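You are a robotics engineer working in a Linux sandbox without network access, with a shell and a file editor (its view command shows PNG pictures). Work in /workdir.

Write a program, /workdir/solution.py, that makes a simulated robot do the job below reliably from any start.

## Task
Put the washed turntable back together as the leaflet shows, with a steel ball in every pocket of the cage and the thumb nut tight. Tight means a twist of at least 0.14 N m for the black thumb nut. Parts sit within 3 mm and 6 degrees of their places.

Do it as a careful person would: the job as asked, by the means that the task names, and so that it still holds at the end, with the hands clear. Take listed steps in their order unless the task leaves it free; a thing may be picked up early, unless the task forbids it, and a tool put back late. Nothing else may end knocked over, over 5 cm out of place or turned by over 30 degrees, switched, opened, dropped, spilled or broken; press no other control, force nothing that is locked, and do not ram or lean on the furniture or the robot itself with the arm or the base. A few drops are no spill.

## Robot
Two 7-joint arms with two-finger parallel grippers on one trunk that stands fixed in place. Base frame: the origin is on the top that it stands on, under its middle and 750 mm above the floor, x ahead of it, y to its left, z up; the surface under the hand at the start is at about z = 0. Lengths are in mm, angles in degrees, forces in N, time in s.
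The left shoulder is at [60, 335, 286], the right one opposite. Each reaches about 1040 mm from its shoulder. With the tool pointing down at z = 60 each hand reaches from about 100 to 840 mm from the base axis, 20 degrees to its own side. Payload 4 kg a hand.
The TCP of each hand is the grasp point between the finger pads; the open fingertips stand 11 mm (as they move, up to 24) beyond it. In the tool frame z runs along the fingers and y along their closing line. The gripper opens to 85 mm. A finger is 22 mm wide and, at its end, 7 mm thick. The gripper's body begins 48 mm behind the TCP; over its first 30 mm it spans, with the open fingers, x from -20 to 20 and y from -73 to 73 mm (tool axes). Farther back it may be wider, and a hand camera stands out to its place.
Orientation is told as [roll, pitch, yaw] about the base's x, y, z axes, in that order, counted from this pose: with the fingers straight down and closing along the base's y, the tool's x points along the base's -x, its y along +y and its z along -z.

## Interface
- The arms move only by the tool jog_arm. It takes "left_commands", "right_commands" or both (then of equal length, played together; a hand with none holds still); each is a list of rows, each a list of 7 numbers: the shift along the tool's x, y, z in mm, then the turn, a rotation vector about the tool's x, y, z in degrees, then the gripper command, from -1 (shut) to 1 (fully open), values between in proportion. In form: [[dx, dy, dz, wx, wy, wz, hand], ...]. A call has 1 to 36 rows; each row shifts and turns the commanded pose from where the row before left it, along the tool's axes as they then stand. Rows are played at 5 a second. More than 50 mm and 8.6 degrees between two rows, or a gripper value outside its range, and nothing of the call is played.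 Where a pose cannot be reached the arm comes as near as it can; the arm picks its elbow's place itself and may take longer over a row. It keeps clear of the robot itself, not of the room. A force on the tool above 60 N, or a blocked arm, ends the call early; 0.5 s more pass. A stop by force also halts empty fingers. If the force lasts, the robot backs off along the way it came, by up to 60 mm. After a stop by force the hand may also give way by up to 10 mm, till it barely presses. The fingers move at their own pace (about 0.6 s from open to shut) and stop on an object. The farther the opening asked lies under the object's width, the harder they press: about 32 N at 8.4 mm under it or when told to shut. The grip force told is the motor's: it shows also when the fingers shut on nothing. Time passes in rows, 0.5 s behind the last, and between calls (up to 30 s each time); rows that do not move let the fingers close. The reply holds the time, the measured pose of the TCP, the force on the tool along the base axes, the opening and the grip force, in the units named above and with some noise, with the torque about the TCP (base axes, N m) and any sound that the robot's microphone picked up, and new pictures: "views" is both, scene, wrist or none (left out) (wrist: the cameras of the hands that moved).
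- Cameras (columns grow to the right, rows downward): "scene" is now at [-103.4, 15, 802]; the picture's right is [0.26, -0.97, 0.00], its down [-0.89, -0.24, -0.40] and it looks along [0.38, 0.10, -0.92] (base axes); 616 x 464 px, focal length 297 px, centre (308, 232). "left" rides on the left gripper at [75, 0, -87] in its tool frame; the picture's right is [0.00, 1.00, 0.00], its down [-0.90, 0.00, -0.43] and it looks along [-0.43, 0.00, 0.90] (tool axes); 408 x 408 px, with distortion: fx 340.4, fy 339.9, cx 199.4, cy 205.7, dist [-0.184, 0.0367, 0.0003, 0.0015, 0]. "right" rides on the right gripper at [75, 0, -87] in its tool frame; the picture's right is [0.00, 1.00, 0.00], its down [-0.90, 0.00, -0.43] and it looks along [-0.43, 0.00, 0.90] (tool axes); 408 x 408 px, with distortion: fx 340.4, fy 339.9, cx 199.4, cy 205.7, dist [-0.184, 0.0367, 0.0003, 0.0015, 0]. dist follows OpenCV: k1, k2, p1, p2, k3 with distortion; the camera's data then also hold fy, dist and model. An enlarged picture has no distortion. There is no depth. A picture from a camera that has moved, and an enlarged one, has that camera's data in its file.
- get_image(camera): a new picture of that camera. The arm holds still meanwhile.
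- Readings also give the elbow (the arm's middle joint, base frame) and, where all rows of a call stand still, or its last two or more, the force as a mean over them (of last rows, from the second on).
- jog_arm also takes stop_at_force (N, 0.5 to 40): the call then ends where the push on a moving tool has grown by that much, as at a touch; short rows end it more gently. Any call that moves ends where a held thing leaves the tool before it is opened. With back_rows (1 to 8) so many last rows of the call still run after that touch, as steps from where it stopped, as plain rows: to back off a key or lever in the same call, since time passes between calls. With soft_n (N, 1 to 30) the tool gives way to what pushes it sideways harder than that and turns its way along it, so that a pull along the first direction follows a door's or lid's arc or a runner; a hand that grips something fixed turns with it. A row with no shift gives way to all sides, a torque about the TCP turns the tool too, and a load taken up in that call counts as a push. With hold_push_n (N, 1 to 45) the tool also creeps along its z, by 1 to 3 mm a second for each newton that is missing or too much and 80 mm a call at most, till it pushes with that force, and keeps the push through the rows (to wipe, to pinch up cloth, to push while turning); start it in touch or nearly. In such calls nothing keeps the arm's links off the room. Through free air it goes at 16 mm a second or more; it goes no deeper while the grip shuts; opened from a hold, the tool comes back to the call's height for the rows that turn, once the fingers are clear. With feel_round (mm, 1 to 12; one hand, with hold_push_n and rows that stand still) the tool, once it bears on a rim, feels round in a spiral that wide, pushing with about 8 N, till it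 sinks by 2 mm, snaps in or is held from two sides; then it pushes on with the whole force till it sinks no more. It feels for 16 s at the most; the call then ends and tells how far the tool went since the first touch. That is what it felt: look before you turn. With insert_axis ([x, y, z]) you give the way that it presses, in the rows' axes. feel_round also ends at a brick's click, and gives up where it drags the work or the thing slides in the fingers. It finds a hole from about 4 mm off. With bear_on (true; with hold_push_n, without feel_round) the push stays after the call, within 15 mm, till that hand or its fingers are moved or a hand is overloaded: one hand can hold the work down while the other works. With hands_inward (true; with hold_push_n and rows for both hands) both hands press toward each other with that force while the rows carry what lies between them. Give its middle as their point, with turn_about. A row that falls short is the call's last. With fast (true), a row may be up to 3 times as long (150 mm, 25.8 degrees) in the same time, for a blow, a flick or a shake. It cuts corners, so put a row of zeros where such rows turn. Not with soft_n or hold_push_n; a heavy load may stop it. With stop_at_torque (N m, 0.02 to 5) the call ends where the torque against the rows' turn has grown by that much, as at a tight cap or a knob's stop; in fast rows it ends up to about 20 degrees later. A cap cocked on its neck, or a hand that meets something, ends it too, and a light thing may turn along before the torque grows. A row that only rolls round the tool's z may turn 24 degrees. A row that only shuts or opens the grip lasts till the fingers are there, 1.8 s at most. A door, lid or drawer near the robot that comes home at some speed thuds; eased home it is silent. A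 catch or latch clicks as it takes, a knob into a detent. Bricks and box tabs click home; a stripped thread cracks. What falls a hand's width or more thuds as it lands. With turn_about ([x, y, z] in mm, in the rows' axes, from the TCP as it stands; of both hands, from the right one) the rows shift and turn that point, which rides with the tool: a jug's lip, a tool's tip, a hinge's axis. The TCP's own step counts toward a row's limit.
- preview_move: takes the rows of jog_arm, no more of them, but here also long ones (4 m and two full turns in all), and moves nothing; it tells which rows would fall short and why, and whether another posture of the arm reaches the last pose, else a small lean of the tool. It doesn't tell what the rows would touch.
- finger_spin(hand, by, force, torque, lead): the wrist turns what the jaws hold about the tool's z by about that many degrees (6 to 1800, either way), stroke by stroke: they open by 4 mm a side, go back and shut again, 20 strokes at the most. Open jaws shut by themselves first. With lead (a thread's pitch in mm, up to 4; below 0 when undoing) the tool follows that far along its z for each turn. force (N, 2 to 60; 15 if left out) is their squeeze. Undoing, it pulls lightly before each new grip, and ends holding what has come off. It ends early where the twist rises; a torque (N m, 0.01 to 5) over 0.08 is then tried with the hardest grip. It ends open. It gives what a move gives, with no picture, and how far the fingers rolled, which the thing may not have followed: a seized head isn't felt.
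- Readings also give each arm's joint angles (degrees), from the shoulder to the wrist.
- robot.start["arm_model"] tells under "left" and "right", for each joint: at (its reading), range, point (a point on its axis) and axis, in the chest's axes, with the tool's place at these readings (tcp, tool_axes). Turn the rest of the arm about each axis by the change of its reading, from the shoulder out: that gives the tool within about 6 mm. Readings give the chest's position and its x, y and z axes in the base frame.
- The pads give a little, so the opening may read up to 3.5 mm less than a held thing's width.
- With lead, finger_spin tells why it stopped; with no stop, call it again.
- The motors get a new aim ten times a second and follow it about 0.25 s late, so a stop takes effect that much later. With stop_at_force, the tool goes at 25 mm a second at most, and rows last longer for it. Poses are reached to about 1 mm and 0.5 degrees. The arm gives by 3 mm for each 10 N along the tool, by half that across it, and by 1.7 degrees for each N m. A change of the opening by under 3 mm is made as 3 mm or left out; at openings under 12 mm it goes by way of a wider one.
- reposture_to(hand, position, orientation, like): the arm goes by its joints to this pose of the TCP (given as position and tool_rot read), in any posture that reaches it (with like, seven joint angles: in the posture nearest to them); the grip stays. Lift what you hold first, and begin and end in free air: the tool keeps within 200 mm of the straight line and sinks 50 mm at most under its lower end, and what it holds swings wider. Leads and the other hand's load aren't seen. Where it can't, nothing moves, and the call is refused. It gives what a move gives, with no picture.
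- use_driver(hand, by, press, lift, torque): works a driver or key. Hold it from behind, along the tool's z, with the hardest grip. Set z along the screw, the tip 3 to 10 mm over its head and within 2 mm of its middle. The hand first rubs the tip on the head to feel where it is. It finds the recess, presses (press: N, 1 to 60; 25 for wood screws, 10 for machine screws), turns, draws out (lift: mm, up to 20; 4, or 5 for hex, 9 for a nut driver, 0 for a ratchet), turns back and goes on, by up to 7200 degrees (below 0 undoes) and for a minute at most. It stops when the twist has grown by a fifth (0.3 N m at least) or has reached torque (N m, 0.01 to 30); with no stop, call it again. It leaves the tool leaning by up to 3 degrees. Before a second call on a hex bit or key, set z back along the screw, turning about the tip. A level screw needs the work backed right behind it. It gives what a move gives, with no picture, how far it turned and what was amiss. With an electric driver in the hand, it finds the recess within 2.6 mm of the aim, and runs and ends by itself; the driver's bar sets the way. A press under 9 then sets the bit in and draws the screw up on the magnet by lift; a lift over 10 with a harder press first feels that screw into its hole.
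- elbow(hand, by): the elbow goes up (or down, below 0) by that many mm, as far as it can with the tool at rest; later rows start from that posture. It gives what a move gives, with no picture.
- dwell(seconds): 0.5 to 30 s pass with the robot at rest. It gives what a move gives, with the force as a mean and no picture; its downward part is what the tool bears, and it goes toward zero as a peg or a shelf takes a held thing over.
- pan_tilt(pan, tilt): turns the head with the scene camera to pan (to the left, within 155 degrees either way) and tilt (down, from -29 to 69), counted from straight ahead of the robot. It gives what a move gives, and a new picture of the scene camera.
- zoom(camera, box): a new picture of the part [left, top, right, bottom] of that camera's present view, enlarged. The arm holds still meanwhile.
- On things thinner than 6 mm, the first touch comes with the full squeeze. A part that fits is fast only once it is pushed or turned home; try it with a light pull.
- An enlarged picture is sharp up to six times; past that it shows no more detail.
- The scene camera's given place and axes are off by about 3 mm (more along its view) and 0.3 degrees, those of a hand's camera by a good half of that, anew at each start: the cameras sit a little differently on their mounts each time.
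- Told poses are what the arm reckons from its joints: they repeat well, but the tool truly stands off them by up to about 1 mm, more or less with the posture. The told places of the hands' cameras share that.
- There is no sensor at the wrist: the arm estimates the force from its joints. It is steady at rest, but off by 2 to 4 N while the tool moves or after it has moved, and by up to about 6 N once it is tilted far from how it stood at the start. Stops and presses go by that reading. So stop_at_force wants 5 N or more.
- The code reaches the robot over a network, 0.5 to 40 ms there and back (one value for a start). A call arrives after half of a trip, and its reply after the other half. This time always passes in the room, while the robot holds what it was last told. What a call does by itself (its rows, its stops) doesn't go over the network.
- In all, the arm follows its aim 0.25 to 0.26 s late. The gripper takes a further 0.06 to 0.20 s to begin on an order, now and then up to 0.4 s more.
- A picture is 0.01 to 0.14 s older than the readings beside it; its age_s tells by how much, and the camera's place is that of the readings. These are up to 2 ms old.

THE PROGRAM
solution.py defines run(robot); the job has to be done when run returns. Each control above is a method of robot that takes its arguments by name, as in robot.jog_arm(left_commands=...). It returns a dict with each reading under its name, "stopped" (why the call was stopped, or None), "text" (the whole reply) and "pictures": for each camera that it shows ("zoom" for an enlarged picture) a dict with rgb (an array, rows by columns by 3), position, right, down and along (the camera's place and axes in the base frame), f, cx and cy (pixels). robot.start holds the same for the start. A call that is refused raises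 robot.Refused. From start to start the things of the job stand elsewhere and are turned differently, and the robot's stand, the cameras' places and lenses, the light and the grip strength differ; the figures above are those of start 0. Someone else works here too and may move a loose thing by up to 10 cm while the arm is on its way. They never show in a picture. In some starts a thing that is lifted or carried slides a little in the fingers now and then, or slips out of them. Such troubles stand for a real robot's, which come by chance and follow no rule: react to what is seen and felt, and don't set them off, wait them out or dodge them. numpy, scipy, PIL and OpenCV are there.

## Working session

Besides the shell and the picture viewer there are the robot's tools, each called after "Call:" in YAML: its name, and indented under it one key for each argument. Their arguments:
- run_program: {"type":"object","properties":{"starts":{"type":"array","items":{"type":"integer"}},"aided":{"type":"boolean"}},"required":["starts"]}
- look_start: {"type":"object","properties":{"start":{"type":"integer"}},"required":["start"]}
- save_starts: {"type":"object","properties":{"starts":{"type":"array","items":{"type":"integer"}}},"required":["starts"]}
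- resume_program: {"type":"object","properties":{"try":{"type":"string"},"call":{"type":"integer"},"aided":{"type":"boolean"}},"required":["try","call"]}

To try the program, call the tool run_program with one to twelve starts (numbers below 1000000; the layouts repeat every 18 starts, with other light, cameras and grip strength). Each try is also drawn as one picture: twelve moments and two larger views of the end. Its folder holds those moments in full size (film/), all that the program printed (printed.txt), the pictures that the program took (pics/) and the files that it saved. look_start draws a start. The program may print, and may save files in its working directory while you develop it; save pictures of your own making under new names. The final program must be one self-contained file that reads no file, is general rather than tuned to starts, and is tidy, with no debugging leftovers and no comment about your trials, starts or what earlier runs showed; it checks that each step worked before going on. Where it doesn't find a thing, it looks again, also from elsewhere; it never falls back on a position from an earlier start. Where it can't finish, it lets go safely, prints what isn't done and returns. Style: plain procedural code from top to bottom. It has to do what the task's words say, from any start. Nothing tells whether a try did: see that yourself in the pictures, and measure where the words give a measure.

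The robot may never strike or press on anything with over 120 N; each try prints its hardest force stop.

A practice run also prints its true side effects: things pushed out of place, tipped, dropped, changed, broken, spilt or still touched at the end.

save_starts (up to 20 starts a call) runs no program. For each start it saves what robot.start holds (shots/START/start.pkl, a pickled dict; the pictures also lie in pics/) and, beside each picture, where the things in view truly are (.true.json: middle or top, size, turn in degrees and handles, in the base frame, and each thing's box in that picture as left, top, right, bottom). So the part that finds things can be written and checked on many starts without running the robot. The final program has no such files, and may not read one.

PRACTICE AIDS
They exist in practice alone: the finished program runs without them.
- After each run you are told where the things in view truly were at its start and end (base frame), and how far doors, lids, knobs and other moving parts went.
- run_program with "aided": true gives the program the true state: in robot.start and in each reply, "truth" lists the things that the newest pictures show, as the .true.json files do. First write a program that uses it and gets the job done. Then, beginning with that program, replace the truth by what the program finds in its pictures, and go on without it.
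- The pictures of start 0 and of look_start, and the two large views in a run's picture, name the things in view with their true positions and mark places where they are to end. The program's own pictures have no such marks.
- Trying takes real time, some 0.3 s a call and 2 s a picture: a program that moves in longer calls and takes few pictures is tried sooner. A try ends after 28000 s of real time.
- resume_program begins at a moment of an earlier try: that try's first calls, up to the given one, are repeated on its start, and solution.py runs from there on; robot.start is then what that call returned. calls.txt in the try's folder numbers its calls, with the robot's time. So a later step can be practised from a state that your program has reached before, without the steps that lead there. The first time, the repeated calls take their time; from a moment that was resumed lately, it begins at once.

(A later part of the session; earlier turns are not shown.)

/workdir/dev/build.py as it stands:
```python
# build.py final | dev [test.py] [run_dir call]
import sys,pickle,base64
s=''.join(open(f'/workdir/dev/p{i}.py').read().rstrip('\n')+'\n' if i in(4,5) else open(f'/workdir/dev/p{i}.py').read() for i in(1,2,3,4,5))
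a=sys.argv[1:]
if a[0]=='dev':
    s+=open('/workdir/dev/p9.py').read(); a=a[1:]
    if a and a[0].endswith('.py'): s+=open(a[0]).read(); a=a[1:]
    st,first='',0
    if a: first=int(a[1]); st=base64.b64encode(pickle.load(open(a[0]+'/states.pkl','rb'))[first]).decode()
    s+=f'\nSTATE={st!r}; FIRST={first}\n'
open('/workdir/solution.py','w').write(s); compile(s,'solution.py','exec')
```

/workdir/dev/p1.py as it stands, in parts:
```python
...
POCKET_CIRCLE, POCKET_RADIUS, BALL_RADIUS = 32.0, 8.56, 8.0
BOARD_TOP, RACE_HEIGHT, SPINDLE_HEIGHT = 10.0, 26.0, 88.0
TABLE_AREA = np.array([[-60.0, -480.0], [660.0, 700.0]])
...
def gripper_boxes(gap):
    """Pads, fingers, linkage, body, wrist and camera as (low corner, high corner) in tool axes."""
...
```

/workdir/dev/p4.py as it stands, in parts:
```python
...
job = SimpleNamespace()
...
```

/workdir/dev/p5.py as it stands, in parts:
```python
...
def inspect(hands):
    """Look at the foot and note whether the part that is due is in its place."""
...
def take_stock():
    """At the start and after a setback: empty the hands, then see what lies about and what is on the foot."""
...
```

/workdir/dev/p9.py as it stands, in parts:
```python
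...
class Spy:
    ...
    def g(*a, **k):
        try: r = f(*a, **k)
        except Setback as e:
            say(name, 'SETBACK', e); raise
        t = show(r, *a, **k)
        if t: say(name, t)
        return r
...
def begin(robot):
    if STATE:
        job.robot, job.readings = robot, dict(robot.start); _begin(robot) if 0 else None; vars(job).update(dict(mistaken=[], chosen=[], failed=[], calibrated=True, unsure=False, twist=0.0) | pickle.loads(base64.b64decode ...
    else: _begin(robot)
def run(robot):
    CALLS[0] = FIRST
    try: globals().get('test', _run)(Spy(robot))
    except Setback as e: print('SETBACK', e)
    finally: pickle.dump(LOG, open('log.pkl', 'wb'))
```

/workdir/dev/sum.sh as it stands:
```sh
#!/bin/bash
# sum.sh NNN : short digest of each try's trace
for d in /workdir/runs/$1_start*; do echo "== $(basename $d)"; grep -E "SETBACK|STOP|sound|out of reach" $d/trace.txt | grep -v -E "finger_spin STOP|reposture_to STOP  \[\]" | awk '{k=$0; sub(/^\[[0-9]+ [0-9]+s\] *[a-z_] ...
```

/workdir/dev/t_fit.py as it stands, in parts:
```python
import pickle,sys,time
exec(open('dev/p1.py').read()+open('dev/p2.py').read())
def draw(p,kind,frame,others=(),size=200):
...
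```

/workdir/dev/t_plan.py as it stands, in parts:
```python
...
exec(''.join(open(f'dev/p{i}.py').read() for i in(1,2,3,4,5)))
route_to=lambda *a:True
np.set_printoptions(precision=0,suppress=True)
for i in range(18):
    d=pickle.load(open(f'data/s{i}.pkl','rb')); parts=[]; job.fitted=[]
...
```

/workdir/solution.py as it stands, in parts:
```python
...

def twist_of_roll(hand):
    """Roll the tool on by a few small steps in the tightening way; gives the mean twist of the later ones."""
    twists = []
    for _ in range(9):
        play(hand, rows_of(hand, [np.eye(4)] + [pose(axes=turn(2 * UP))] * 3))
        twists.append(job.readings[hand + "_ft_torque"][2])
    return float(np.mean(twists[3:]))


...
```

Call:
run_program:
  starts: [1,2,3,4,5,6,7,8]

```text
start 1: the program crashed; ended at 9 s after 14 calls; force stops 0; side effects: none; picture: runs/020_start1/film.png
truly, at the start (base frame, mm): turntable foot middle [356.0, 144.0, 54.0], turned -90.0 degrees; yellow ball cage middle [243.0, 342.0, 17.0], turned 178.0 degrees; steel ball middle [289.0, -189.0, 18.0], turned 5.0 degrees; steel ball middle [483.0, -131.0, 18.0], turned 127.0 degrees; steel ball middle [432.0, -94.0, 18.0], turned -165.0 degrees; steel ball middle [324.0, -181.0, 18.0], turned -60.0 degrees; turntable hub middle [427.0, -3.0, 22.0], turned -111.0 degrees; brass collar middle [138.0, 69.0, 4.0], turned 128.0 degrees; white turntable plate middle [443.0, 501.0, 37.0], turned 12.0 degrees; black thumb nut middle [541.0, -124.0, 7.0], turned -50.0 degrees; turntable ware board middle [356.0, 144.0, 6.0], turned -90.0 degrees; turntable leaflet middle [620.0, 130.0, 133.0], turned -90.0 degrees
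truly, at the end (base frame, mm): turntable foot middle [356.0, 144.0, 54.0], turned -90.0 degrees; yellow ball cage middle [243.0, 342.0, 17.0], turned 178.0 degrees; steel ball middle [289.0, -189.0, 18.0], turned 5.0 degrees; steel ball middle [483.0, -131.0, 18.0], turned 127.0 degrees; steel ball middle [432.0, -94.0, 18.0], turned -165.0 degrees; steel ball middle [324.0, -181.0, 18.0], turned -60.0 degrees; turntable hub middle [427.0, -3.0, 22.0], turned -111.0 degrees; brass collar middle [138.0, 69.0, 4.0], turned 128.0 degrees; white turntable plate middle [443.0, 501.0, 37.0], turned 12.0 degrees; black thumb nut middle [541.0, -124.0, 7.0], turned -50.0 degrees
Traceback (most recent call last):
  File "solution.py", line 1440, in run
    try: globals().get('test', _run)(Spy(robot))
         ~~~~~~~~~~~~~~~~~~~~~~~~~~~^^^^^^^^^^^^
  File "solution.py", line 1360, in run
    assemble()
    ~~~~~~~~^^
  File "solution.py", line 1335, in assemble
    take_stock() if job.unsure else next_step()
    ~~~~~~~~~~^^
  File "solution.py", line 1307, in take_stock
    calibrate_cameras()
    ~~~~~~~~~~~~~~~~~^^
  File "solution.py", line 1399, in g
    try: r = f(*a, **k)
             ~^^^^^^^^^
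  File "solution.py", line 809, in calibrate_cameras
    calibrate(hand)
    ~~~~~~~~~^^^^^^
  File "solution.py", line 1399, in g
    try: r = f(*a, **k)
             ~^^^^^^^^^
  File "solution.py", line 796, in calibrate
    travel(hand, pose(job.foot[:3, 3] + axes @ [15, aside, -height], axes))
    ~~~~~~^^^^^^^^^^^^^^^^^^^^^^^^^^^^^^^^^^^^^^^^^^^^^^^^^^^^^^^^^^^^^^^^^
  File "solution.py", line 653, in travel
    route = route_to(hand, target)
  File "solution.py", line 638, in route_to
    route = [shifted(tool, rise_to_pass(hand, tool) * UP) for tool in poses_along(hand, corners, 29)] + [target]
                           ~~~~~~~~~~~~^^^^^^^^^^^^
  File "solution.py", line 621, in rise_to_pass
    x, y, z = apply(np.linalg.inv(job.leaflet) @ tool, gripper_points(job.opening[hand])).T
                                                       ^^^^^^^^^^^^^^
NameError: name 'gripper_points' is not defined. Did you mean: 'gripper_boxes'?

start 2: the program crashed; ended at 8 s after 17 calls; force stops 0; side effects: none; picture: runs/020_start2/film.png
truly, at the start (base frame, mm): turntable foot middle [393.0, 167.0, 54.0], turned 167.0 degrees; yellow ball cage middle [168.0, 230.0, 14.0], turned -177.0 degrees; steel ball middle [357.0, -207.0, 18.0], turned 132.0 degrees; steel ball middle [503.0, -149.0, 18.0], turned -40.0 degrees; steel ball middle [245.0, 147.0, 18.0], turned 127.0 degrees; steel ball middle [472.0, -186.0, 18.0], turned -115.0 degrees; turntable hub middle [412.0, -32.0, 22.0], turned -80.0 degrees; brass collar middle [255.0, -128.0, 14.0], turned 45.0 degrees; white turntable plate middle [368.0, 408.0, 37.0], turned 21.0 degrees; black thumb nut middle [158.0, -37.0, 7.0], turned -79.0 degrees; turntable ware board middle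 [356.0, 144.0, 6.0], turned -90.0 degrees; turntable leaflet middle [620.0, 130.0, 133.0], turned -90.0 degrees
truly, at the end (base frame, mm): turntable foot middle [393.0, 167.0, 54.0], turned 167.0 degrees; yellow ball cage middle [168.0, 230.0, 14.0], turned -177.0 degrees; steel ball middle [357.0, -207.0, 18.0], turned 132.0 degrees; steel ball middle [503.0, -149.0, 18.0], turned -40.0 degrees; steel ball middle [472.0, -186.0, 18.0], turned -115.0 degrees; turntable hub middle [412.0, -32.0, 22.0], turned -80.0 degrees; brass collar middle [255.0, -128.0, 14.0], turned 45.0 degrees; white turntable plate middle [368.0, 408.0, 37.0], turned 21.0 degrees; black thumb nut middle [158.0, -37.0, 7.0], turned -79.0 degrees
Traceback (most recent call last):
  File "solution.py", line 1440, in run
    try: globals().get('test', _run)(Spy(robot))
         ~~~~~~~~~~~~~~~~~~~~~~~~~~~^^^^^^^^^^^^
  File "solution.py", line 1360, in run
    assemble()
    ~~~~~~~~^^
  File "solution.py", line 1335, in assemble
    take_stock() if job.unsure else next_step()
    ~~~~~~~~~~^^
  File "solution.py", line 1307, in take_stock
    calibrate_cameras()
    ~~~~~~~~~~~~~~~~~^^
  File "solution.py", line 1399, in g
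    try: r = f(*a, **k)
             ~^^^^^^^^^
  File "solution.py", line 809, in calibrate_cameras
    calibrate(hand)
    ~~~~~~~~~^^^^^^
  File "solution.py", line 1399, in g
    try: r = f(*a, **k)
             ~^^^^^^^^^
  File "solution.py", line 796, in calibrate
    travel(hand, pose(job.foot[:3, 3] + axes @ [15, aside, -height], axes))
    ~~~~~~^^^^^^^^^^^^^^^^^^^^^^^^^^^^^^^^^^^^^^^^^^^^^^^^^^^^^^^^^^^^^^^^^
  File "solution.py", line 653, in travel
    route = route_to(hand, target)
  File "solution.py", line 638, in route_to
    route = [shifted(tool, rise_to_pass(hand, tool) * UP) for tool in poses_along(hand, corners, 29)] + [target]
                           ~~~~~~~~~~~~^^^^^^^^^^^^
  File "solution.py", line 621, in rise_to_pass
    x, y, z = apply(np.linalg.inv(job.leaflet) @ tool, gripper_points(job.opening[hand])).T
                                                       ^^^^^^^^^^^^^^
NameError: name 'gripper_points' is not defined. Did you mean: 'gripper_boxes'?

start 3: the program crashed; ended at 9 s after 17 calls; force stops 0; side effects: none; picture: runs/020_start3/film.png
truly, at the start (base frame, mm): turntable foot middle [356.0, 144.0, 54.0], turned -90.0 degrees; yellow ball cage middle [192.0, 345.0, 17.0], turned -85.0 degrees; steel ball middle [469.0, 272.0, 18.0], turned 41.0 degrees; steel ball middle [426.0, 310.0, 18.0], turned 28.0 degrees; steel ball middle [154.0, -125.0, 8.0], turned 167.0 degrees; steel ball middle [422.0, -171.0, 18.0], turned -145.0 degrees; turntable hub middle [315.0, -23.0, 24.0], turned 120.0 degrees; brass collar middle [283.0, -132.0, 14.0], turned -123.0 degrees; white turntable plate middle [464.0, 498.0, 37.0], turned -67.0 degrees; black thumb nut middle [257.0, -193.0, 17.0], turned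 -30.0 degrees; turntable leaflet middle [620.0, 130.0, 133.0], turned -90.0 degrees; turntable ware board middle [356.0, 144.0, 6.0], turned -90.0 degrees
truly, at the end (base frame, mm): turntable foot middle [356.0, 144.0, 54.0], turned -90.0 degrees; yellow ball cage middle [192.0, 345.0, 17.0], turned -85.0 degrees; steel ball middle [469.0, 272.0, 18.0], turned 41.0 degrees; steel ball middle [334.0, -159.0, 18.0], turned 20.0 degrees; steel ball middle [426.0, 310.0, 18.0], turned 28.0 degrees; steel ball middle [422.0, -171.0, 18.0], turned -145.0 degrees; turntable hub middle [315.0, -23.0, 24.0], turned 120.0 degrees; brass collar middle [283.0, -132.0, 14.0], turned -123.0 degrees; white turntable plate middle [464.0, 498.0, 37.0], turned -67.0 degrees; black thumb nut middle [257.0, -193.0, 17.0], turned -30.0 degrees
Traceback (most recent call last):
  File "solution.py", line 1440, in run
    try: globals().get('test', _run)(Spy(robot))
         ~~~~~~~~~~~~~~~~~~~~~~~~~~~^^^^^^^^^^^^
  File "solution.py", line 1360, in run
    assemble()
    ~~~~~~~~^^
  File "solution.py", line 1335, in assemble
    take_stock() if job.unsure else next_step()
    ~~~~~~~~~~^^
  File "solution.py", line 1307, in take_stock
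    calibrate_cameras()
    ~~~~~~~~~~~~~~~~~^^
  File "solution.py", line 1399, in g
    try: r = f(*a, **k)
             ~^^^^^^^^^
  File "solution.py", line 809, in calibrate_cameras
    calibrate(hand)
    ~~~~~~~~~^^^^^^
  File "solution.py", line 1399, in g
    try: r = f(*a, **k)
             ~^^^^^^^^^
  File "solution.py", line 796, in calibrate
    travel(hand, pose(job.foot[:3, 3] + axes @ [15, aside, -height], axes))
    ~~~~~~^^^^^^^^^^^^^^^^^^^^^^^^^^^^^^^^^^^^^^^^^^^^^^^^^^^^^^^^^^^^^^^^^
  File "solution.py", line 653, in travel
    route = route_to(hand, target)
  File "solution.py", line 638, in route_to
    route = [shifted(tool, rise_to_pass(hand, tool) * UP) for tool in poses_along(hand, corners, 29)] + [target]
                           ~~~~~~~~~~~~^^^^^^^^^^^^
  File "solution.py", line 621, in rise_to_pass
    x, y, z = apply(np.linalg.inv(job.leaflet) @ tool, gripper_points(job.opening[hand])).T
                                                       ^^^^^^^^^^^^^^
NameError: name 'gripper_points' is not defined. Did you mean: 'gripper_boxes'?

start 4: the program crashed; ended at 9 s after 14 calls; force stops 0; side effects: none; picture: runs/020_start4/film.png
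truly, at the start (base frame, mm): turntable foot middle [356.0, 144.0, 54.0], turned -90.0 degrees; yellow ball cage middle [179.0, 287.0, 15.0], turned -68.0 degrees; steel ball middle [378.0, 295.0, 18.0], turned -155.0 degrees; steel ball middle [333.0, -156.0, 18.0], turned -38.0 degrees; steel ball middle [502.0, -161.0, 18.0], turned 68.0 degrees; steel ball middle [205.0, 35.0, 18.0], turned 13.0 degrees; steel ball middle [326.0, -57.0, 18.0], turned -70.0 degrees; steel ball middle [265.0, -196.0, 18.0], turned 110.0 degrees; turntable hub middle [442.0, -50.0, 22.0], turned 9.0 degrees; brass collar middle [200.0, -13.0, 14.0], turned -40.0 degrees; white turntable plate middle [370.0, 458.0, 37.0], turned -53.0 degrees; black thumb nut middle [190.0, -148.0, 14.0], turned -94.0 degrees; turntable leaflet middle [620.0, 130.0, 133.0], turned -90.0 degrees; turntable ware board middle [356.0, 144.0, 6.0], turned -90.0 degrees
truly, at the end (base frame, mm): turntable foot middle [356.0, 144.0, 54.0], turned -90.0 degrees; yellow ball cage middle [179.0, 287.0, 15.0], turned -68.0 degrees; steel ball middle [378.0, 295.0, 18.0], turned -155.0 degrees; steel ball middle [333.0, -156.0, 18.0], turned -38.0 degrees; steel ball middle [502.0, -161.0, 18.0], turned 68.0 degrees; turntable hub middle [442.0, -50.0, 22.0], turned 9.0 degrees; brass collar middle [200.0, -13.0, 14.0], turned -40.0 degrees; white turntable plate middle [370.0, 458.0, 37.0], turned -53.0 degrees; black thumb nut middle [190.0, -148.0, 14.0], turned -94.0 degrees
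Traceback (most recent call last):
  File "solution.py", line 1440, in run
    try: globals().get('test', _run)(Spy(robot))
         ~~~~~~~~~~~~~~~~~~~~~~~~~~~^^^^^^^^^^^^
  File "solution.py", line 1360, in run
    assemble()
    ~~~~~~~~^^
  File "solution.py", line 1335, in assemble
    take_stock() if job.unsure else next_step()
    ~~~~~~~~~~^^
  File "solution.py", line 1307, in take_stock
    calibrate_cameras()
    ~~~~~~~~~~~~~~~~~^^
  File "solution.py", line 1399, in g
    try: r = f(*a, **k)
             ~^^^^^^^^^
  File "solution.py", line 809, in calibrate_cameras
    calibrate(hand)
    ~~~~~~~~~^^^^^^
  File "solution.py", line 1399, in g
    try: r = f(*a, **k)
             ~^^^^^^^^^
  File "solution.py", line 796, in calibrate
    travel(hand, pose(job.foot[:3, 3] + axes @ [15, aside, -height], axes))
    ~~~~~~^^^^^^^^^^^^^^^^^^^^^^^^^^^^^^^^^^^^^^^^^^^^^^^^^^^^^^^^^^^^^^^^^
  File "solution.py", line 653, in travel
    route = route_to(hand, target)
  File "solution.py", line 638, in route_to
    route = [shifted(tool, rise_to_pass(hand, tool) * UP) for tool in poses_along(hand, corners, 29)] + [target]
                           ~~~~~~~~~~~~^^^^^^^^^^^^
  File "solution.py", line 621, in rise_to_pass
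    x, y, z = apply(np.linalg.inv(job.leaflet) @ tool, gripper_points(job.opening[hand])).T
                                                       ^^^^^^^^^^^^^^
NameError: name 'gripper_points' is not defined. Did you mean: 'gripper_boxes'?

start 5: the program crashed; ended at 9 s after 17 calls; force stops 0; side effects: none; picture: runs/020_start5/film.png
truly, at the start (base frame, mm): turntable foot middle [356.0, 144.0, 54.0], turned -90.0 degrees; yellow ball cage middle [281.0, 314.0, 17.0], turned -90.0 degrees; steel ball middle [498.0, -140.0, 18.0], turned 37.0 degrees; steel ball middle [161.0, -143.0, 8.0], turned 138.0 degrees; steel ball middle [467.0, -205.0, 18.0], turned -55.0 degrees; steel ball middle [452.0, -10.0, 18.0], turned 104.0 degrees; turntable hub middle [371.0, -208.0, 22.0], turned 29.0 degrees; brass collar middle [402.0, 18.0, 14.0], turned -144.0 degrees; white turntable plate middle [455.0, 495.0, 37.0], turned -88.0 degrees; black thumb nut middle [177.0, -9.0, 7.0], turned -87.0 degrees; turntable leaflet middle [623.0, 77.0, 133.0], turned -90.0 degrees; turntable ware board middle [356.0, 144.0, 6.0], turned -90.0 degrees
truly, at the end (base frame, mm): turntable foot middle [356.0, 144.0, 54.0], turned -90.0 degrees; yellow ball cage middle [281.0, 314.0, 17.0], turned -90.0 degrees; steel ball middle [498.0, -140.0, 18.0], turned 37.0 degrees; steel ball middle [161.0, -143.0, 8.0], turned 138.0 degrees; steel ball middle [467.0, -205.0, 18.0], turned -55.0 degrees; steel ball middle [452.0, -10.0, 18.0], turned 104.0 degrees; turntable hub middle [371.0, -208.0, 22.0], turned 29.0 degrees; brass collar middle [402.0, 18.0, 14.0], turned -144.0 degrees; white turntable plate middle [455.0, 495.0, 37.0], turned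 -88.0 degrees; black thumb nut middle [177.0, -9.0, 7.0], turned -87.0 degrees
Traceback (most recent call last):
  File "solution.py", line 1440, in run
    try: globals().get('test', _run)(Spy(robot))
         ~~~~~~~~~~~~~~~~~~~~~~~~~~~^^^^^^^^^^^^
  File "solution.py", line 1360, in run
    assemble()
    ~~~~~~~~^^
  File "solution.py", line 1335, in assemble
    take_stock() if job.unsure else next_step()
    ~~~~~~~~~~^^
  File "solution.py", line 1307, in take_stock
    calibrate_cameras()
    ~~~~~~~~~~~~~~~~~^^
  File "solution.py", line 1399, in g
    try: r = f(*a, **k)
             ~^^^^^^^^^
  File "solution.py", line 809, in calibrate_cameras
    calibrate(hand)
    ~~~~~~~~~^^^^^^
  File "solution.py", line 1399, in g
    try: r = f(*a, **k)
             ~^^^^^^^^^
  File "solution.py", line 796, in calibrate
    travel(hand, pose(job.foot[:3, 3] + axes @ [15, aside, -height], axes))
    ~~~~~~^^^^^^^^^^^^^^^^^^^^^^^^^^^^^^^^^^^^^^^^^^^^^^^^^^^^^^^^^^^^^^^^^
  File "solution.py", line 653, in travel
    route = route_to(hand, target)
  File "solution.py", line 638, in route_to
    route = [shifted(tool, rise_to_pass(hand, tool) * UP) for tool in poses_along(hand, corners, 29)] + [target]
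                           ~~~~~~~~~~~~^^^^^^^^^^^^
  File "solution.py", line 621, in rise_to_pass
    x, y, z = apply(np.linalg.inv(job.leaflet) @ tool, gripper_points(job.opening[hand])).T
                                                       ^^^^^^^^^^^^^^
NameError: name 'gripper_points' is not defined. Did you mean: 'gripper_boxes'?

start 6: the program crashed; ended at 9 s after 14 calls; force stops 0; side effects: none; picture: runs/020_start6/film.png
truly, at the start (base frame, mm): turntable foot middle [356.0, 144.0, 54.0], turned -90.0 degrees; yellow ball cage middle [192.0, 307.0, 17.0], turned -42.0 degrees; steel ball middle [451.0, -129.0, 18.0], turned -124.0 degrees; steel ball middle [572.0, -115.0, 8.0], turned -147.0 degrees; turntable hub middle [382.0, -14.0, 22.0], turned -174.0 degrees; brass collar middle [199.0, -129.0, 14.0], turned 112.0 degrees; white turntable plate middle [400.0, 517.0, 37.0], turned 139.0 degrees; black thumb nut middle [173.0, 27.0, 7.0], turned 49.0 degrees; turntable leaflet middle [620.0, 130.0, 133.0], turned -90.0 degrees; turntable ware board middle [356.0, 144.0, 6.0], turned -90.0 degrees
truly, at the end (base frame, mm): turntable foot middle [356.0, 144.0, 54.0], turned -90.0 degrees; yellow ball cage middle [192.0, 307.0, 17.0], turned -42.0 degrees; steel ball middle [451.0, -129.0, 18.0], turned -124.0 degrees; steel ball middle [370.0, -196.0, 18.0], turned -159.0 degrees; steel ball middle [246.0, -192.0, 18.0], turned 6.0 degrees; steel ball middle [572.0, -115.0, 8.0], turned -147.0 degrees; turntable hub middle [382.0, -14.0, 22.0], turned -174.0 degrees; brass collar middle [199.0, -129.0, 14.0], turned 112.0 degrees; white turntable plate middle [400.0, 517.0, 37.0], turned 139.0 degrees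; black thumb nut middle [173.0, 27.0, 7.0], turned 49.0 degrees
Traceback (most recent call last):
  File "solution.py", line 1440, in run
    try: globals().get('test', _run)(Spy(robot))
         ~~~~~~~~~~~~~~~~~~~~~~~~~~~^^^^^^^^^^^^
  File "solution.py", line 1360, in run
    assemble()
    ~~~~~~~~^^
  File "solution.py", line 1335, in assemble
    take_stock() if job.unsure else next_step()
    ~~~~~~~~~~^^
  File "solution.py", line 1307, in take_stock
    calibrate_cameras()
    ~~~~~~~~~~~~~~~~~^^
  File "solution.py", line 1399, in g
    try: r = f(*a, **k)
             ~^^^^^^^^^
  File "solution.py", line 809, in calibrate_cameras
    calibrate(hand)
    ~~~~~~~~~^^^^^^
  File "solution.py", line 1399, in g
    try: r = f(*a, **k)
             ~^^^^^^^^^
  File "solution.py", line 796, in calibrate
    travel(hand, pose(job.foot[:3, 3] + axes @ [15, aside, -height], axes))
    ~~~~~~^^^^^^^^^^^^^^^^^^^^^^^^^^^^^^^^^^^^^^^^^^^^^^^^^^^^^^^^^^^^^^^^^
  File "solution.py", line 653, in travel
    route = route_to(hand, target)
  File "solution.py", line 638, in route_to
    route = [shifted(tool, rise_to_pass(hand, tool) * UP) for tool in poses_along(hand, corners, 29)] + [target]
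                           ~~~~~~~~~~~~^^^^^^^^^^^^
  File "solution.py", line 621, in rise_to_pass
    x, y, z = apply(np.linalg.inv(job.leaflet) @ tool, gripper_points(job.opening[hand])).T
                                                       ^^^^^^^^^^^^^^
NameError: name 'gripper_points' is not defined. Did you mean: 'gripper_boxes'?

start 7: the program crashed; ended at 8 s after 14 calls; force stops 0; side effects: none; picture: runs/020_start7/film.png
truly, at the start (base frame, mm): turntable foot middle [349.0, 152.0, 54.0], turned -90.0 degrees; yellow ball cage middle [275.0, 322.0, 17.0], turned -90.0 degrees; steel ball middle [479.0, 87.0, 18.0], turned -91.0 degrees; steel ball middle [238.0, 17.0, 18.0], turned 7.0 degrees; steel ball middle [503.0, -103.0, 18.0], turned -159.0 degrees; turntable hub middle [374.0, -21.0, 22.0], turned -22.0 degrees; brass collar middle [277.0, -148.0, 14.0], turned -52.0 degrees; white turntable plate middle [425.0, 512.0, 37.0], turned 67.0 degrees; black thumb nut middle [459.0, -113.0, 17.0], turned -21.0 degrees; turntable ware board middle [349.0, 152.0, 6.0], turned -90.0 degrees; turntable leaflet middle [620.0, 130.0, 133.0], turned -90.0 degrees
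truly, at the end (base frame, mm): turntable foot middle [349.0, 152.0, 54.0], turned -90.0 degrees; yellow ball cage middle [275.0, 322.0, 17.0], turned -90.0 degrees; steel ball middle [479.0, 87.0, 18.0], turned -91.0 degrees; steel ball middle [238.0, 17.0, 18.0], turned 7.0 degrees; turntable hub middle [374.0, -21.0, 22.0], turned -22.0 degrees; brass collar middle [277.0, -148.0, 14.0], turned -52.0 degrees; white turntable plate middle [425.0, 512.0, 37.0], turned 67.0 degrees; black thumb nut middle [459.0, -113.0, 17.0], turned -21.0 degrees
Traceback (most recent call last):
  File "solution.py", line 1440, in run
    try: globals().get('test', _run)(Spy(robot))
         ~~~~~~~~~~~~~~~~~~~~~~~~~~~^^^^^^^^^^^^
  File "solution.py", line 1360, in run
    assemble()
    ~~~~~~~~^^
  File "solution.py", line 1335, in assemble
    take_stock() if job.unsure else next_step()
    ~~~~~~~~~~^^
  File "solution.py", line 1307, in take_stock
    calibrate_cameras()
    ~~~~~~~~~~~~~~~~~^^
  File "solution.py", line 1399, in g
    try: r = f(*a, **k)
             ~^^^^^^^^^
  File "solution.py", line 809, in calibrate_cameras
    calibrate(hand)
    ~~~~~~~~~^^^^^^
  File "solution.py", line 1399, in g
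    try: r = f(*a, **k)
             ~^^^^^^^^^
  File "solution.py", line 796, in calibrate
    travel(hand, pose(job.foot[:3, 3] + axes @ [15, aside, -height], axes))
    ~~~~~~^^^^^^^^^^^^^^^^^^^^^^^^^^^^^^^^^^^^^^^^^^^^^^^^^^^^^^^^^^^^^^^^^
  File "solution.py", line 653, in travel
    route = route_to(hand, target)
  File "solution.py", line 638, in route_to
    route = [shifted(tool, rise_to_pass(hand, tool) * UP) for tool in poses_along(hand, corners, 29)] + [target]
                           ~~~~~~~~~~~~^^^^^^^^^^^^
  File "solution.py", line 621, in rise_to_pass
    x, y, z = apply(np.linalg.inv(job.leaflet) @ tool, gripper_points(job.opening[hand])).T
                                                       ^^^^^^^^^^^^^^
NameError: name 'gripper_points' is not defined. Did you mean: 'gripper_boxes'?

start 8: the program crashed; ended at 9 s after 14 calls; force stops 0; side effects: none; picture: runs/020_start8/film.png
truly, at the start (base frame, mm): turntable foot middle [356.0, 44.0, 54.0], turned -90.0 degrees; yellow ball cage middle [184.0, 200.0, 15.0], turned 11.0 degrees; steel ball middle [483.0, -265.0, 18.0], turned -4.0 degrees; steel ball middle [338.0, -177.0, 18.0], turned 4.0 degrees; steel ball middle [408.0, -133.0, 18.0], turned -32.0 degrees; turntable hub middle [155.0, -103.0, 17.0], turned 97.0 degrees; brass collar middle [250.0, -261.0, 14.0], turned 58.0 degrees; white turntable plate middle [411.0, 431.0, 37.0], turned -158.0 degrees; black thumb nut middle [403.0, -245.0, 17.0], turned 149.0 degrees; turntable leaflet middle [629.0, 44.0, 133.0], turned -91.0 degrees; turntable ware board middle [356.0, 44.0, 6.0], turned -90.0 degrees
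truly, at the end (base frame, mm): turntable foot middle [356.0, 44.0, 54.0], turned -90.0 degrees; yellow ball cage middle [184.0, 200.0, 15.0], turned 11.0 degrees; steel ball middle [483.0, -265.0, 18.0], turned -4.0 degrees; steel ball middle [338.0, -177.0, 18.0], turned 4.0 degrees; steel ball middle [408.0, -133.0, 18.0], turned -32.0 degrees; turntable hub middle [155.0, -103.0, 17.0], turned 97.0 degrees; brass collar middle [250.0, -261.0, 14.0], turned 58.0 degrees; white turntable plate middle [411.0, 431.0, 37.0], turned -158.0 degrees; black thumb nut middle [403.0, -245.0, 17.0], turned 149.0 degrees
Traceback (most recent call last):
  File "solution.py", line 1440, in run
    try: globals().get('test', _run)(Spy(robot))
         ~~~~~~~~~~~~~~~~~~~~~~~~~~~^^^^^^^^^^^^
  File "solution.py", line 1360, in run
    assemble()
    ~~~~~~~~^^
  File "solution.py", line 1335, in assemble
    take_stock() if job.unsure else next_step()
    ~~~~~~~~~~^^
  File "solution.py", line 1307, in take_stock
    calibrate_cameras()
    ~~~~~~~~~~~~~~~~~^^
  File "solution.py", line 1399, in g
    try: r = f(*a, **k)
             ~^^^^^^^^^
  File "solution.py", line 809, in calibrate_cameras
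    calibrate(hand)
    ~~~~~~~~~^^^^^^
  File "solution.py", line 1399, in g
    try: r = f(*a, **k)
             ~^^^^^^^^^
  File "solution.py", line 796, in calibrate
    travel(hand, pose(job.foot[:3, 3] + axes @ [15, aside, -height], axes))
    ~~~~~~^^^^^^^^^^^^^^^^^^^^^^^^^^^^^^^^^^^^^^^^^^^^^^^^^^^^^^^^^^^^^^^^^
  File "solution.py", line 653, in travel
    route = route_to(hand, target)
  File "solution.py", line 638, in route_to
    route = [shifted(tool, rise_to_pass(hand, tool) * UP) for tool in poses_along(hand, corners, 29)] + [target]
                           ~~~~~~~~~~~~^^^^^^^^^^^^
  File "solution.py", line 621, in rise_to_pass
    x, y, z = apply(np.linalg.inv(job.leaflet) @ tool, gripper_points(job.opening[hand])).T
                                                       ^^^^^^^^^^^^^^
NameError: name 'gripper_points' is not defined. Did you mean: 'gripper_boxes'?
```

```bash
cd /workdir && python3 - <<'EOF'
s=open('dev/p1.py').read().rstrip('\n')
s+='''


def gripper_points(gap):
    shares = np.array(list(product(np.linspace(0, 1, 5), repeat=3)))
    points = np.array([low + shares * (high - low) for low, high in gripper_boxes(gap)])
    wrist = points[1, :, :2]
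    wrist *= wrist.max() / np.maximum(np.linalg.norm(wrist, axis=1, keepdims=True), wrist.max())
    return np.concatenate(points)


'''
open('dev/p1.py','w').write(s)
open('dev/build.py','a').write('''
# static checks
import ast,dis,builtins,inspect,types,re,os
final=''.join(open(f'/workdir/dev/p{i}.py').read() for i in(1,2,3,4,5)); g={}; exec(compile(final,'s','exec'),g)
def codes(c):
    yield c
    for k in c.co_consts:
        if isinstance(k,types.CodeType): yield from codes(k)
used=set()
for c in codes(compile(final,'s','exec')):
    for i in dis.get_instructions(c):
        if i.opname in('LOAD_GLOBAL','LOAD_NAME'):
            used.add(i.argval)
            if i.argval not in g and not hasattr(builtins,i.argval) and not i.argval.startswith('__'): print('UNDEFINED',i.argval,'in',c.co_name)
for n in ast.walk(ast.parse(final)):
    if isinstance(n,ast.Call) and isinstance(n.func,ast.Name) and isinstance(g.get(n.func.id),types.FunctionType) and not any(isinstance(x,ast.Starred) for x in n.args):
        try: inspect.signature(g[n.func.id]).bind(*n.args,**{k.arg:0 for k in n.keywords if k.arg})
        except TypeError as e: print('BAD CALL',n.func.id,n.lineno,e)
u=[k for k in g if k not in used and not k.startswith('__') and k!='run']
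if u: print('UNUSED',u)
ini=set(re.findall(r'job\\.(\\w+)',final[final.index('def begin('):final.index('def take_stock(')]))
u=set(re.findall(r'job\\.(\\w+)',final))-ini
if u: print('NOT IN begin',u)
print('built',len(final.splitlines()),'lines; long:',[i+1 for i,l in enumerate(final.splitlines()) if len(l)>120])
''')
s=open('dev/p9.py').read()
s=s.replace("    except Setback as e: print('SETBACK', e)\n","    except Setback as e: print('SETBACK', e)\n    except Exception as e:\n        import traceback; traceback.print_exc(file=OUT); print('CRASH', repr(e), traceback.extract_tb(e.__traceback__)[-1][1:3])\n")
open('dev/p9.py','w').write(s)
EOF
python3 dev/build.py dev
```

```text
UNUSED ['RACE_HEIGHT']
built 1375 lines; long: [902]
```

```bash
cd /workdir && sed -i 's/^BOARD_TOP, RACE_HEIGHT, SPINDLE_HEIGHT = 10.0, 26.0, 88.0/BOARD_TOP, SPINDLE_HEIGHT = 10.0, 88.0/' dev/p1.py && python3 dev/build.py dev && timeout 250 python3 - <<'EOF' 2>&1 | cut -c1-330
import re
s=open('dev/t_plan.py').read().replace("route_to=lambda *a:True","route_to=lambda *a:True; park=lambda h:0; job.failed=[]; job.chosen=[]").replace("range(18)","(2,4,6)")
exec(s)
EOF
```

```text
built 1375 lines; long: [902]
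2 2s cage[169 230   7]:r yaw0 t8/0 room15 sh-0 off0
4 3s cage[180 287   8]:r yaw-180 t3/12 room27 sh2 off-0; ball[378 295  10]:l yaw45 t0/0 room16 sh0 off0; ball[ 265 -196   10]:l yaw45 t0/0 room16 sh0 off-0; nut[ 194 -148    9]:l yaw0 t28/12 room8 sh1 off-0
6 3s cage[194 307  10]:r yaw-195 t3/12 room29 sh2 off0; ball[ 572 -115    0]:r yaw-270 t12/12 room13 sh2 off0; collar[ 199 -129   10]:l yaw45 t0/0 room12 sh0 off0; ball[ 246 -192   10]:l yaw45 t0/0 room16 sh0 off0
```

Call:
run_program:
  starts: [1,2,3,4,5,6,7,8]

```text
start 1: the program ran to its end; ended at 607 s after 436 calls; force stops 0; side effects: none; picture: runs/021_start1/film.png
truly, at the start (base frame, mm): turntable foot middle [356.0, 144.0, 54.0], turned -90.0 degrees; yellow ball cage middle [243.0, 342.0, 17.0], turned 178.0 degrees; steel ball middle [289.0, -189.0, 18.0], turned 5.0 degrees; steel ball middle [483.0, -131.0, 18.0], turned 127.0 degrees; steel ball middle [432.0, -94.0, 18.0], turned -165.0 degrees; steel ball middle [324.0, -181.0, 18.0], turned -60.0 degrees; turntable hub middle [427.0, -3.0, 22.0], turned -111.0 degrees; brass collar middle [138.0, 69.0, 4.0], turned 128.0 degrees; white turntable plate middle [443.0, 501.0, 37.0], turned 12.0 degrees; black thumb nut middle [541.0, -124.0, 7.0], turned -50.0 degrees; turntable ware board middle [356.0, 144.0, 6.0], turned -90.0 degrees; turntable leaflet middle [620.0, 130.0, 133.0], turned -90.0 degrees
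truly, at the end (base frame, mm): turntable foot middle [356.0, 144.0, 54.0], turned -90.0 degrees; yellow ball cage middle [357.0, 144.0, 43.0], turned -177.0 degrees; turntable hub middle [356.0, 144.0, 64.0], turned -107.0 degrees; white turntable plate middle [356.0, 144.0, 85.0], turned 46.0 degrees
The turntable is together; the nut took a twist of 0.33 N m.

start 2: the program ran to its end; ended at 656 s after 509 calls; force stops 0; side effects: none; picture: runs/021_start2/film.png
truly, at the start (base frame, mm): turntable foot middle [393.0, 167.0, 54.0], turned 167.0 degrees; yellow ball cage middle [168.0, 230.0, 14.0], turned -177.0 degrees; steel ball middle [357.0, -207.0, 18.0], turned 132.0 degrees; steel ball middle [503.0, -149.0, 18.0], turned -40.0 degrees; steel ball middle [245.0, 147.0, 18.0], turned 127.0 degrees; steel ball middle [472.0, -186.0, 18.0], turned -115.0 degrees; turntable hub middle [412.0, -32.0, 22.0], turned -80.0 degrees; brass collar middle [255.0, -128.0, 14.0], turned 45.0 degrees; white turntable plate middle [368.0, 408.0, 37.0], turned 21.0 degrees; black thumb nut middle [158.0, -37.0, 7.0], turned -79.0 degrees; turntable ware board middle [356.0, 144.0, 6.0], turned -90.0 degrees; turntable leaflet middle [620.0, 130.0, 133.0], turned -90.0 degrees
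truly, at the end (base frame, mm): turntable foot middle [393.0, 167.0, 54.0], turned 167.0 degrees; white turntable plate middle [393.0, 167.0, 85.0], turned 58.0 degrees
Setback: the ball is not where it was
Setback: no hand can get there
The turntable is together; the nut took a twist of 0.31 N m.

start 3: the program ran to its end; ended at 822 s after 551 calls; force stops 0; side effects: none; picture: runs/021_start3/film.png
truly, at the start (base frame, mm): turntable foot middle [356.0, 144.0, 54.0], turned -90.0 degrees; yellow ball cage middle [192.0, 345.0, 17.0], turned -85.0 degrees; steel ball middle [469.0, 272.0, 18.0], turned 41.0 degrees; steel ball middle [426.0, 310.0, 18.0], turned 28.0 degrees; steel ball middle [154.0, -125.0, 8.0], turned 167.0 degrees; steel ball middle [422.0, -171.0, 18.0], turned -145.0 degrees; turntable hub middle [315.0, -23.0, 24.0], turned 120.0 degrees; brass collar middle [283.0, -132.0, 14.0], turned -123.0 degrees; white turntable plate middle [464.0, 498.0, 37.0], turned -67.0 degrees; black thumb nut middle [257.0, -193.0, 17.0], turned -30.0 degrees; turntable leaflet middle [620.0, 130.0, 133.0], turned -90.0 degrees; turntable ware board middle [356.0, 144.0, 6.0], turned -90.0 degrees
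truly, at the end (base frame, mm): turntable foot middle [357.0, 145.0, 54.0], turned -90.0 degrees; steel ball middle [362.0, 113.0, 44.0], turned 99.0 degrees; steel ball middle [382.0, 165.0, 44.0], turned 22.0 degrees; turntable hub middle [357.0, 145.0, 64.0], turned 124.0 degrees; white turntable plate middle [357.0, 145.0, 85.0], turned -29.0 degrees
Setback: the nut has not run down its thread
Setback: the right arm was stopped: stopped in row 9 (right hand): the arm was blocked; the commanded pose is now the measured one
The turntable is together; the nut took a twist of 0.18 N m.

start 4: the program ran to its end; ended at 684 s after 477 calls; force stops 0; side effects: none; picture: runs/021_start4/film.png
truly, at the start (base frame, mm): turntable foot middle [356.0, 144.0, 54.0], turned -90.0 degrees; yellow ball cage middle [179.0, 287.0, 15.0], turned -68.0 degrees; steel ball middle [378.0, 295.0, 18.0], turned -155.0 degrees; steel ball middle [333.0, -156.0, 18.0], turned -38.0 degrees; steel ball middle [502.0, -161.0, 18.0], turned 68.0 degrees; steel ball middle [205.0, 35.0, 18.0], turned 13.0 degrees; steel ball middle [326.0, -57.0, 18.0], turned -70.0 degrees; steel ball middle [265.0, -196.0, 18.0], turned 110.0 degrees; turntable hub middle [442.0, -50.0, 22.0], turned 9.0 degrees; brass collar middle [200.0, -13.0, 14.0], turned -40.0 degrees; white turntable plate middle [370.0, 458.0, 37.0], turned -53.0 degrees; black thumb nut middle [190.0, -148.0, 14.0], turned -94.0 degrees; turntable leaflet middle [620.0, 130.0, 133.0], turned -90.0 degrees; turntable ware board middle [356.0, 144.0, 6.0], turned -90.0 degrees
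truly, at the end (base frame, mm): turntable foot middle [356.0, 144.0, 54.0], turned -90.0 degrees; steel ball middle [386.0, 135.0, 44.0], turned 142.0 degrees; turntable hub middle [356.0, 145.0, 64.0], turned 18.0 degrees; white turntable plate middle [356.0, 144.0, 85.0], turned -20.0 degrees
Setback: the cage is not in the fingers
The turntable is together; the nut took a twist of 0.32 N m.

start 5: the program ran to its end; ended at 621 s after 451 calls; force stops 0; side effects: none; picture: runs/021_start5/film.png
truly, at the start (base frame, mm): turntable foot middle [356.0, 144.0, 54.0], turned -90.0 degrees; yellow ball cage middle [281.0, 314.0, 17.0], turned -90.0 degrees; steel ball middle [498.0, -140.0, 18.0], turned 37.0 degrees; steel ball middle [161.0, -143.0, 8.0], turned 138.0 degrees; steel ball middle [467.0, -205.0, 18.0], turned -55.0 degrees; steel ball middle [452.0, -10.0, 18.0], turned 104.0 degrees; turntable hub middle [371.0, -208.0, 22.0], turned 29.0 degrees; brass collar middle [402.0, 18.0, 14.0], turned -144.0 degrees; white turntable plate middle [455.0, 495.0, 37.0], turned -88.0 degrees; black thumb nut middle [177.0, -9.0, 7.0], turned -87.0 degrees; turntable leaflet middle [623.0, 77.0, 133.0], turned -90.0 degrees; turntable ware board middle [356.0, 144.0, 6.0], turned -90.0 degrees
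truly, at the end (base frame, mm): turntable foot middle [356.0, 144.0, 54.0], turned -90.0 degrees; yellow ball cage middle [355.0, 144.0, 43.0], turned -85.0 degrees; steel ball middle [358.0, 112.0, 44.0], turned -34.0 degrees; steel ball middle [385.0, 130.0, 44.0], turned 122.0 degrees; brass collar middle [356.0, 144.0, 80.0], turned -141.0 degrees; white turntable plate middle [356.0, 144.0, 85.0], turned -54.0 degrees
The turntable is together; the nut took a twist of 0.36 N m.

start 6: the program ran to its end; ended at 683 s after 484 calls; force stops 0; side effects: none; picture: runs/021_start6/film.png
truly, at the start (base frame, mm): turntable foot middle [356.0, 144.0, 54.0], turned -90.0 degrees; yellow ball cage middle [192.0, 307.0, 17.0], turned -42.0 degrees; steel ball middle [451.0, -129.0, 18.0], turned -124.0 degrees; steel ball middle [572.0, -115.0, 8.0], turned -147.0 degrees; turntable hub middle [382.0, -14.0, 22.0], turned -174.0 degrees; brass collar middle [199.0, -129.0, 14.0], turned 112.0 degrees; white turntable plate middle [400.0, 517.0, 37.0], turned 139.0 degrees; black thumb nut middle [173.0, 27.0, 7.0], turned 49.0 degrees; turntable leaflet middle [620.0, 130.0, 133.0], turned -90.0 degrees; turntable ware board middle [356.0, 144.0, 6.0], turned -90.0 degrees
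truly, at the end (base frame, mm): turntable foot middle [356.0, 144.0, 54.0], turned -90.0 degrees; steel ball middle [389.0, 140.0, 44.0], turned -82.0 degrees; turntable hub middle [356.0, 145.0, 64.0], turned -170.0 degrees; white turntable plate middle [356.0, 145.0, 85.0], turned 173.0 degrees
Setback: no hand can get there
The turntable is together; the nut took a twist of 0.38 N m.

start 7: the program ran to its end; ended at 597 s after 433 calls; force stops 0; side effects: none; picture: runs/021_start7/film.png
truly, at the start (base frame, mm): turntable foot middle [349.0, 152.0, 54.0], turned -90.0 degrees; yellow ball cage middle [275.0, 322.0, 17.0], turned -90.0 degrees; steel ball middle [479.0, 87.0, 18.0], turned -91.0 degrees; steel ball middle [238.0, 17.0, 18.0], turned 7.0 degrees; steel ball middle [503.0, -103.0, 18.0], turned -159.0 degrees; turntable hub middle [374.0, -21.0, 22.0], turned -22.0 degrees; brass collar middle [277.0, -148.0, 14.0], turned -52.0 degrees; white turntable plate middle [425.0, 512.0, 37.0], turned 67.0 degrees; black thumb nut middle [459.0, -113.0, 17.0], turned -21.0 degrees; turntable ware board middle [349.0, 152.0, 6.0], turned -90.0 degrees; turntable leaflet middle [620.0, 130.0, 133.0], turned -90.0 degrees
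truly, at the end (base frame, mm): turntable foot middle [349.0, 152.0, 54.0], turned -90.0 degrees; yellow ball cage middle [349.0, 152.0, 43.0], turned -86.0 degrees; steel ball middle [322.0, 134.0, 44.0], turned 167.0 degrees; steel ball middle [376.0, 170.0, 44.0], turned -108.0 degrees; turntable hub middle [350.0, 152.0, 64.0], turned -16.0 degrees; white turntable plate middle [350.0, 152.0, 85.0], turned 101.0 degrees
The turntable is together; the nut took a twist of 0.19 N m.

start 8: the program ran to its end; ended at 649 s after 475 calls; force stops 0; side effects: none; picture: runs/021_start8/film.png
truly, at the start (base frame, mm): turntable foot middle [356.0, 44.0, 54.0], turned -90.0 degrees; yellow ball cage middle [184.0, 200.0, 15.0], turned 11.0 degrees; steel ball middle [483.0, -265.0, 18.0], turned -4.0 degrees; steel ball middle [338.0, -177.0, 18.0], turned 4.0 degrees; steel ball middle [408.0, -133.0, 18.0], turned -32.0 degrees; turntable hub middle [155.0, -103.0, 17.0], turned 97.0 degrees; brass collar middle [250.0, -261.0, 14.0], turned 58.0 degrees; white turntable plate middle [411.0, 431.0, 37.0], turned -158.0 degrees; black thumb nut middle [403.0, -245.0, 17.0], turned 149.0 degrees; turntable leaflet middle [629.0, 44.0, 133.0], turned -91.0 degrees; turntable ware board middle [356.0, 44.0, 6.0], turned -90.0 degrees
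truly, at the end (base frame, mm): turntable foot middle [356.0, 44.0, 54.0], turned -90.0 degrees; steel ball middle [348.0, 13.0, 44.0], turned -93.0 degrees; white turntable plate middle [356.0, 44.0, 85.0], turned -125.0 degrees
Setback: no hand can get there
The turntable is together; the nut took a twist of 0.48 N m.
```

```bash
cd /workdir && cp solution.py tmp/sol_021.py; dev/sum.sh 021; for s in 1 2 3 4 5 6 7 8; do grep -E "finger_spin|twist_of" runs/021_start$s/trace.txt | sed -E 's/\[[0-9]+ [0-9]+s\] +//; s/finger_spin STOP fingers rolled://; s/strokes://; s/stopped: the twist at the wrist rose to the torque asked for/TQ/; s/\[\]//; s/twist_of_roll/tw/' | tr '\n' '|'; echo; done
```

```text
== 021_start1
== 021_start2
[214 197s] look_closely SETBACK the ball is not where it was
[244 224s] choose SETBACK no hand can get there
== 021_start3
[377 372s]     jog_arm STOP stopped in row 5 (left hand): FORCE []
[378 373s]     jog_arm STOP the left tool went since the first touch: [-0.5, 0.8, -4.8] stopped in row 2 (left hand): it sank and bears again, or is h
[414 585s] tighten SETBACK the nut has not run down its thread
[493 734s]     jog_arm STOP the right forearm leant on something, up to 59 N hardest press of base, trunk or arm so far: 55 N stops so far: 1 stopped 
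[493 737s] move SETBACK the right arm was stopped: stopped in row 9 (right hand): the arm was blocked; the commanded pose is now the measured one
[496 738s]     jog_arm STOP hardest press of base, trunk or arm so far: 55 N stops so far: 1 stopped in row 11 (right hand): FORCE []
== 021_start4
[54 68s] check_grip SETBACK the cage is not in the fingers
== 021_start5
== 021_start6
[187 199s] choose SETBACK no hand can get there
== 021_start7
== 021_start8
[117 120s] choose SETBACK no hand can get there
 950.0  6 | 900.0  6 | 296.0  4 TQ |tw -0.01|tw 0.32|
 960.0  6 | 710.0  5 | 476.0  5 TQ |tw 0.17|tw 0.47|
 800.0  5 | 840.0  7 | 41.0  1 stopped: the grip shut on nothing | -180.0  2 | 636.0  6 TQ |tw -0.28|tw -0.10|
 800.0  5 | 900.0  6 | 450.0  5 TQ |tw 0.17|tw 0.49|
 950.0  6 | 900.0  6 | 296.0  4 TQ |tw -0.14|tw 0.22|
 950.0  6 | 900.0  6 | 296.0  4 TQ |tw 0.01|tw 0.39|
 950.0  6 | 900.0  6 | 296.0  4 TQ |tw 0.16|tw 0.35|
 980.0  6 | 900.0  6 | 270.0  4 TQ |tw 0.08|tw 0.56|
```

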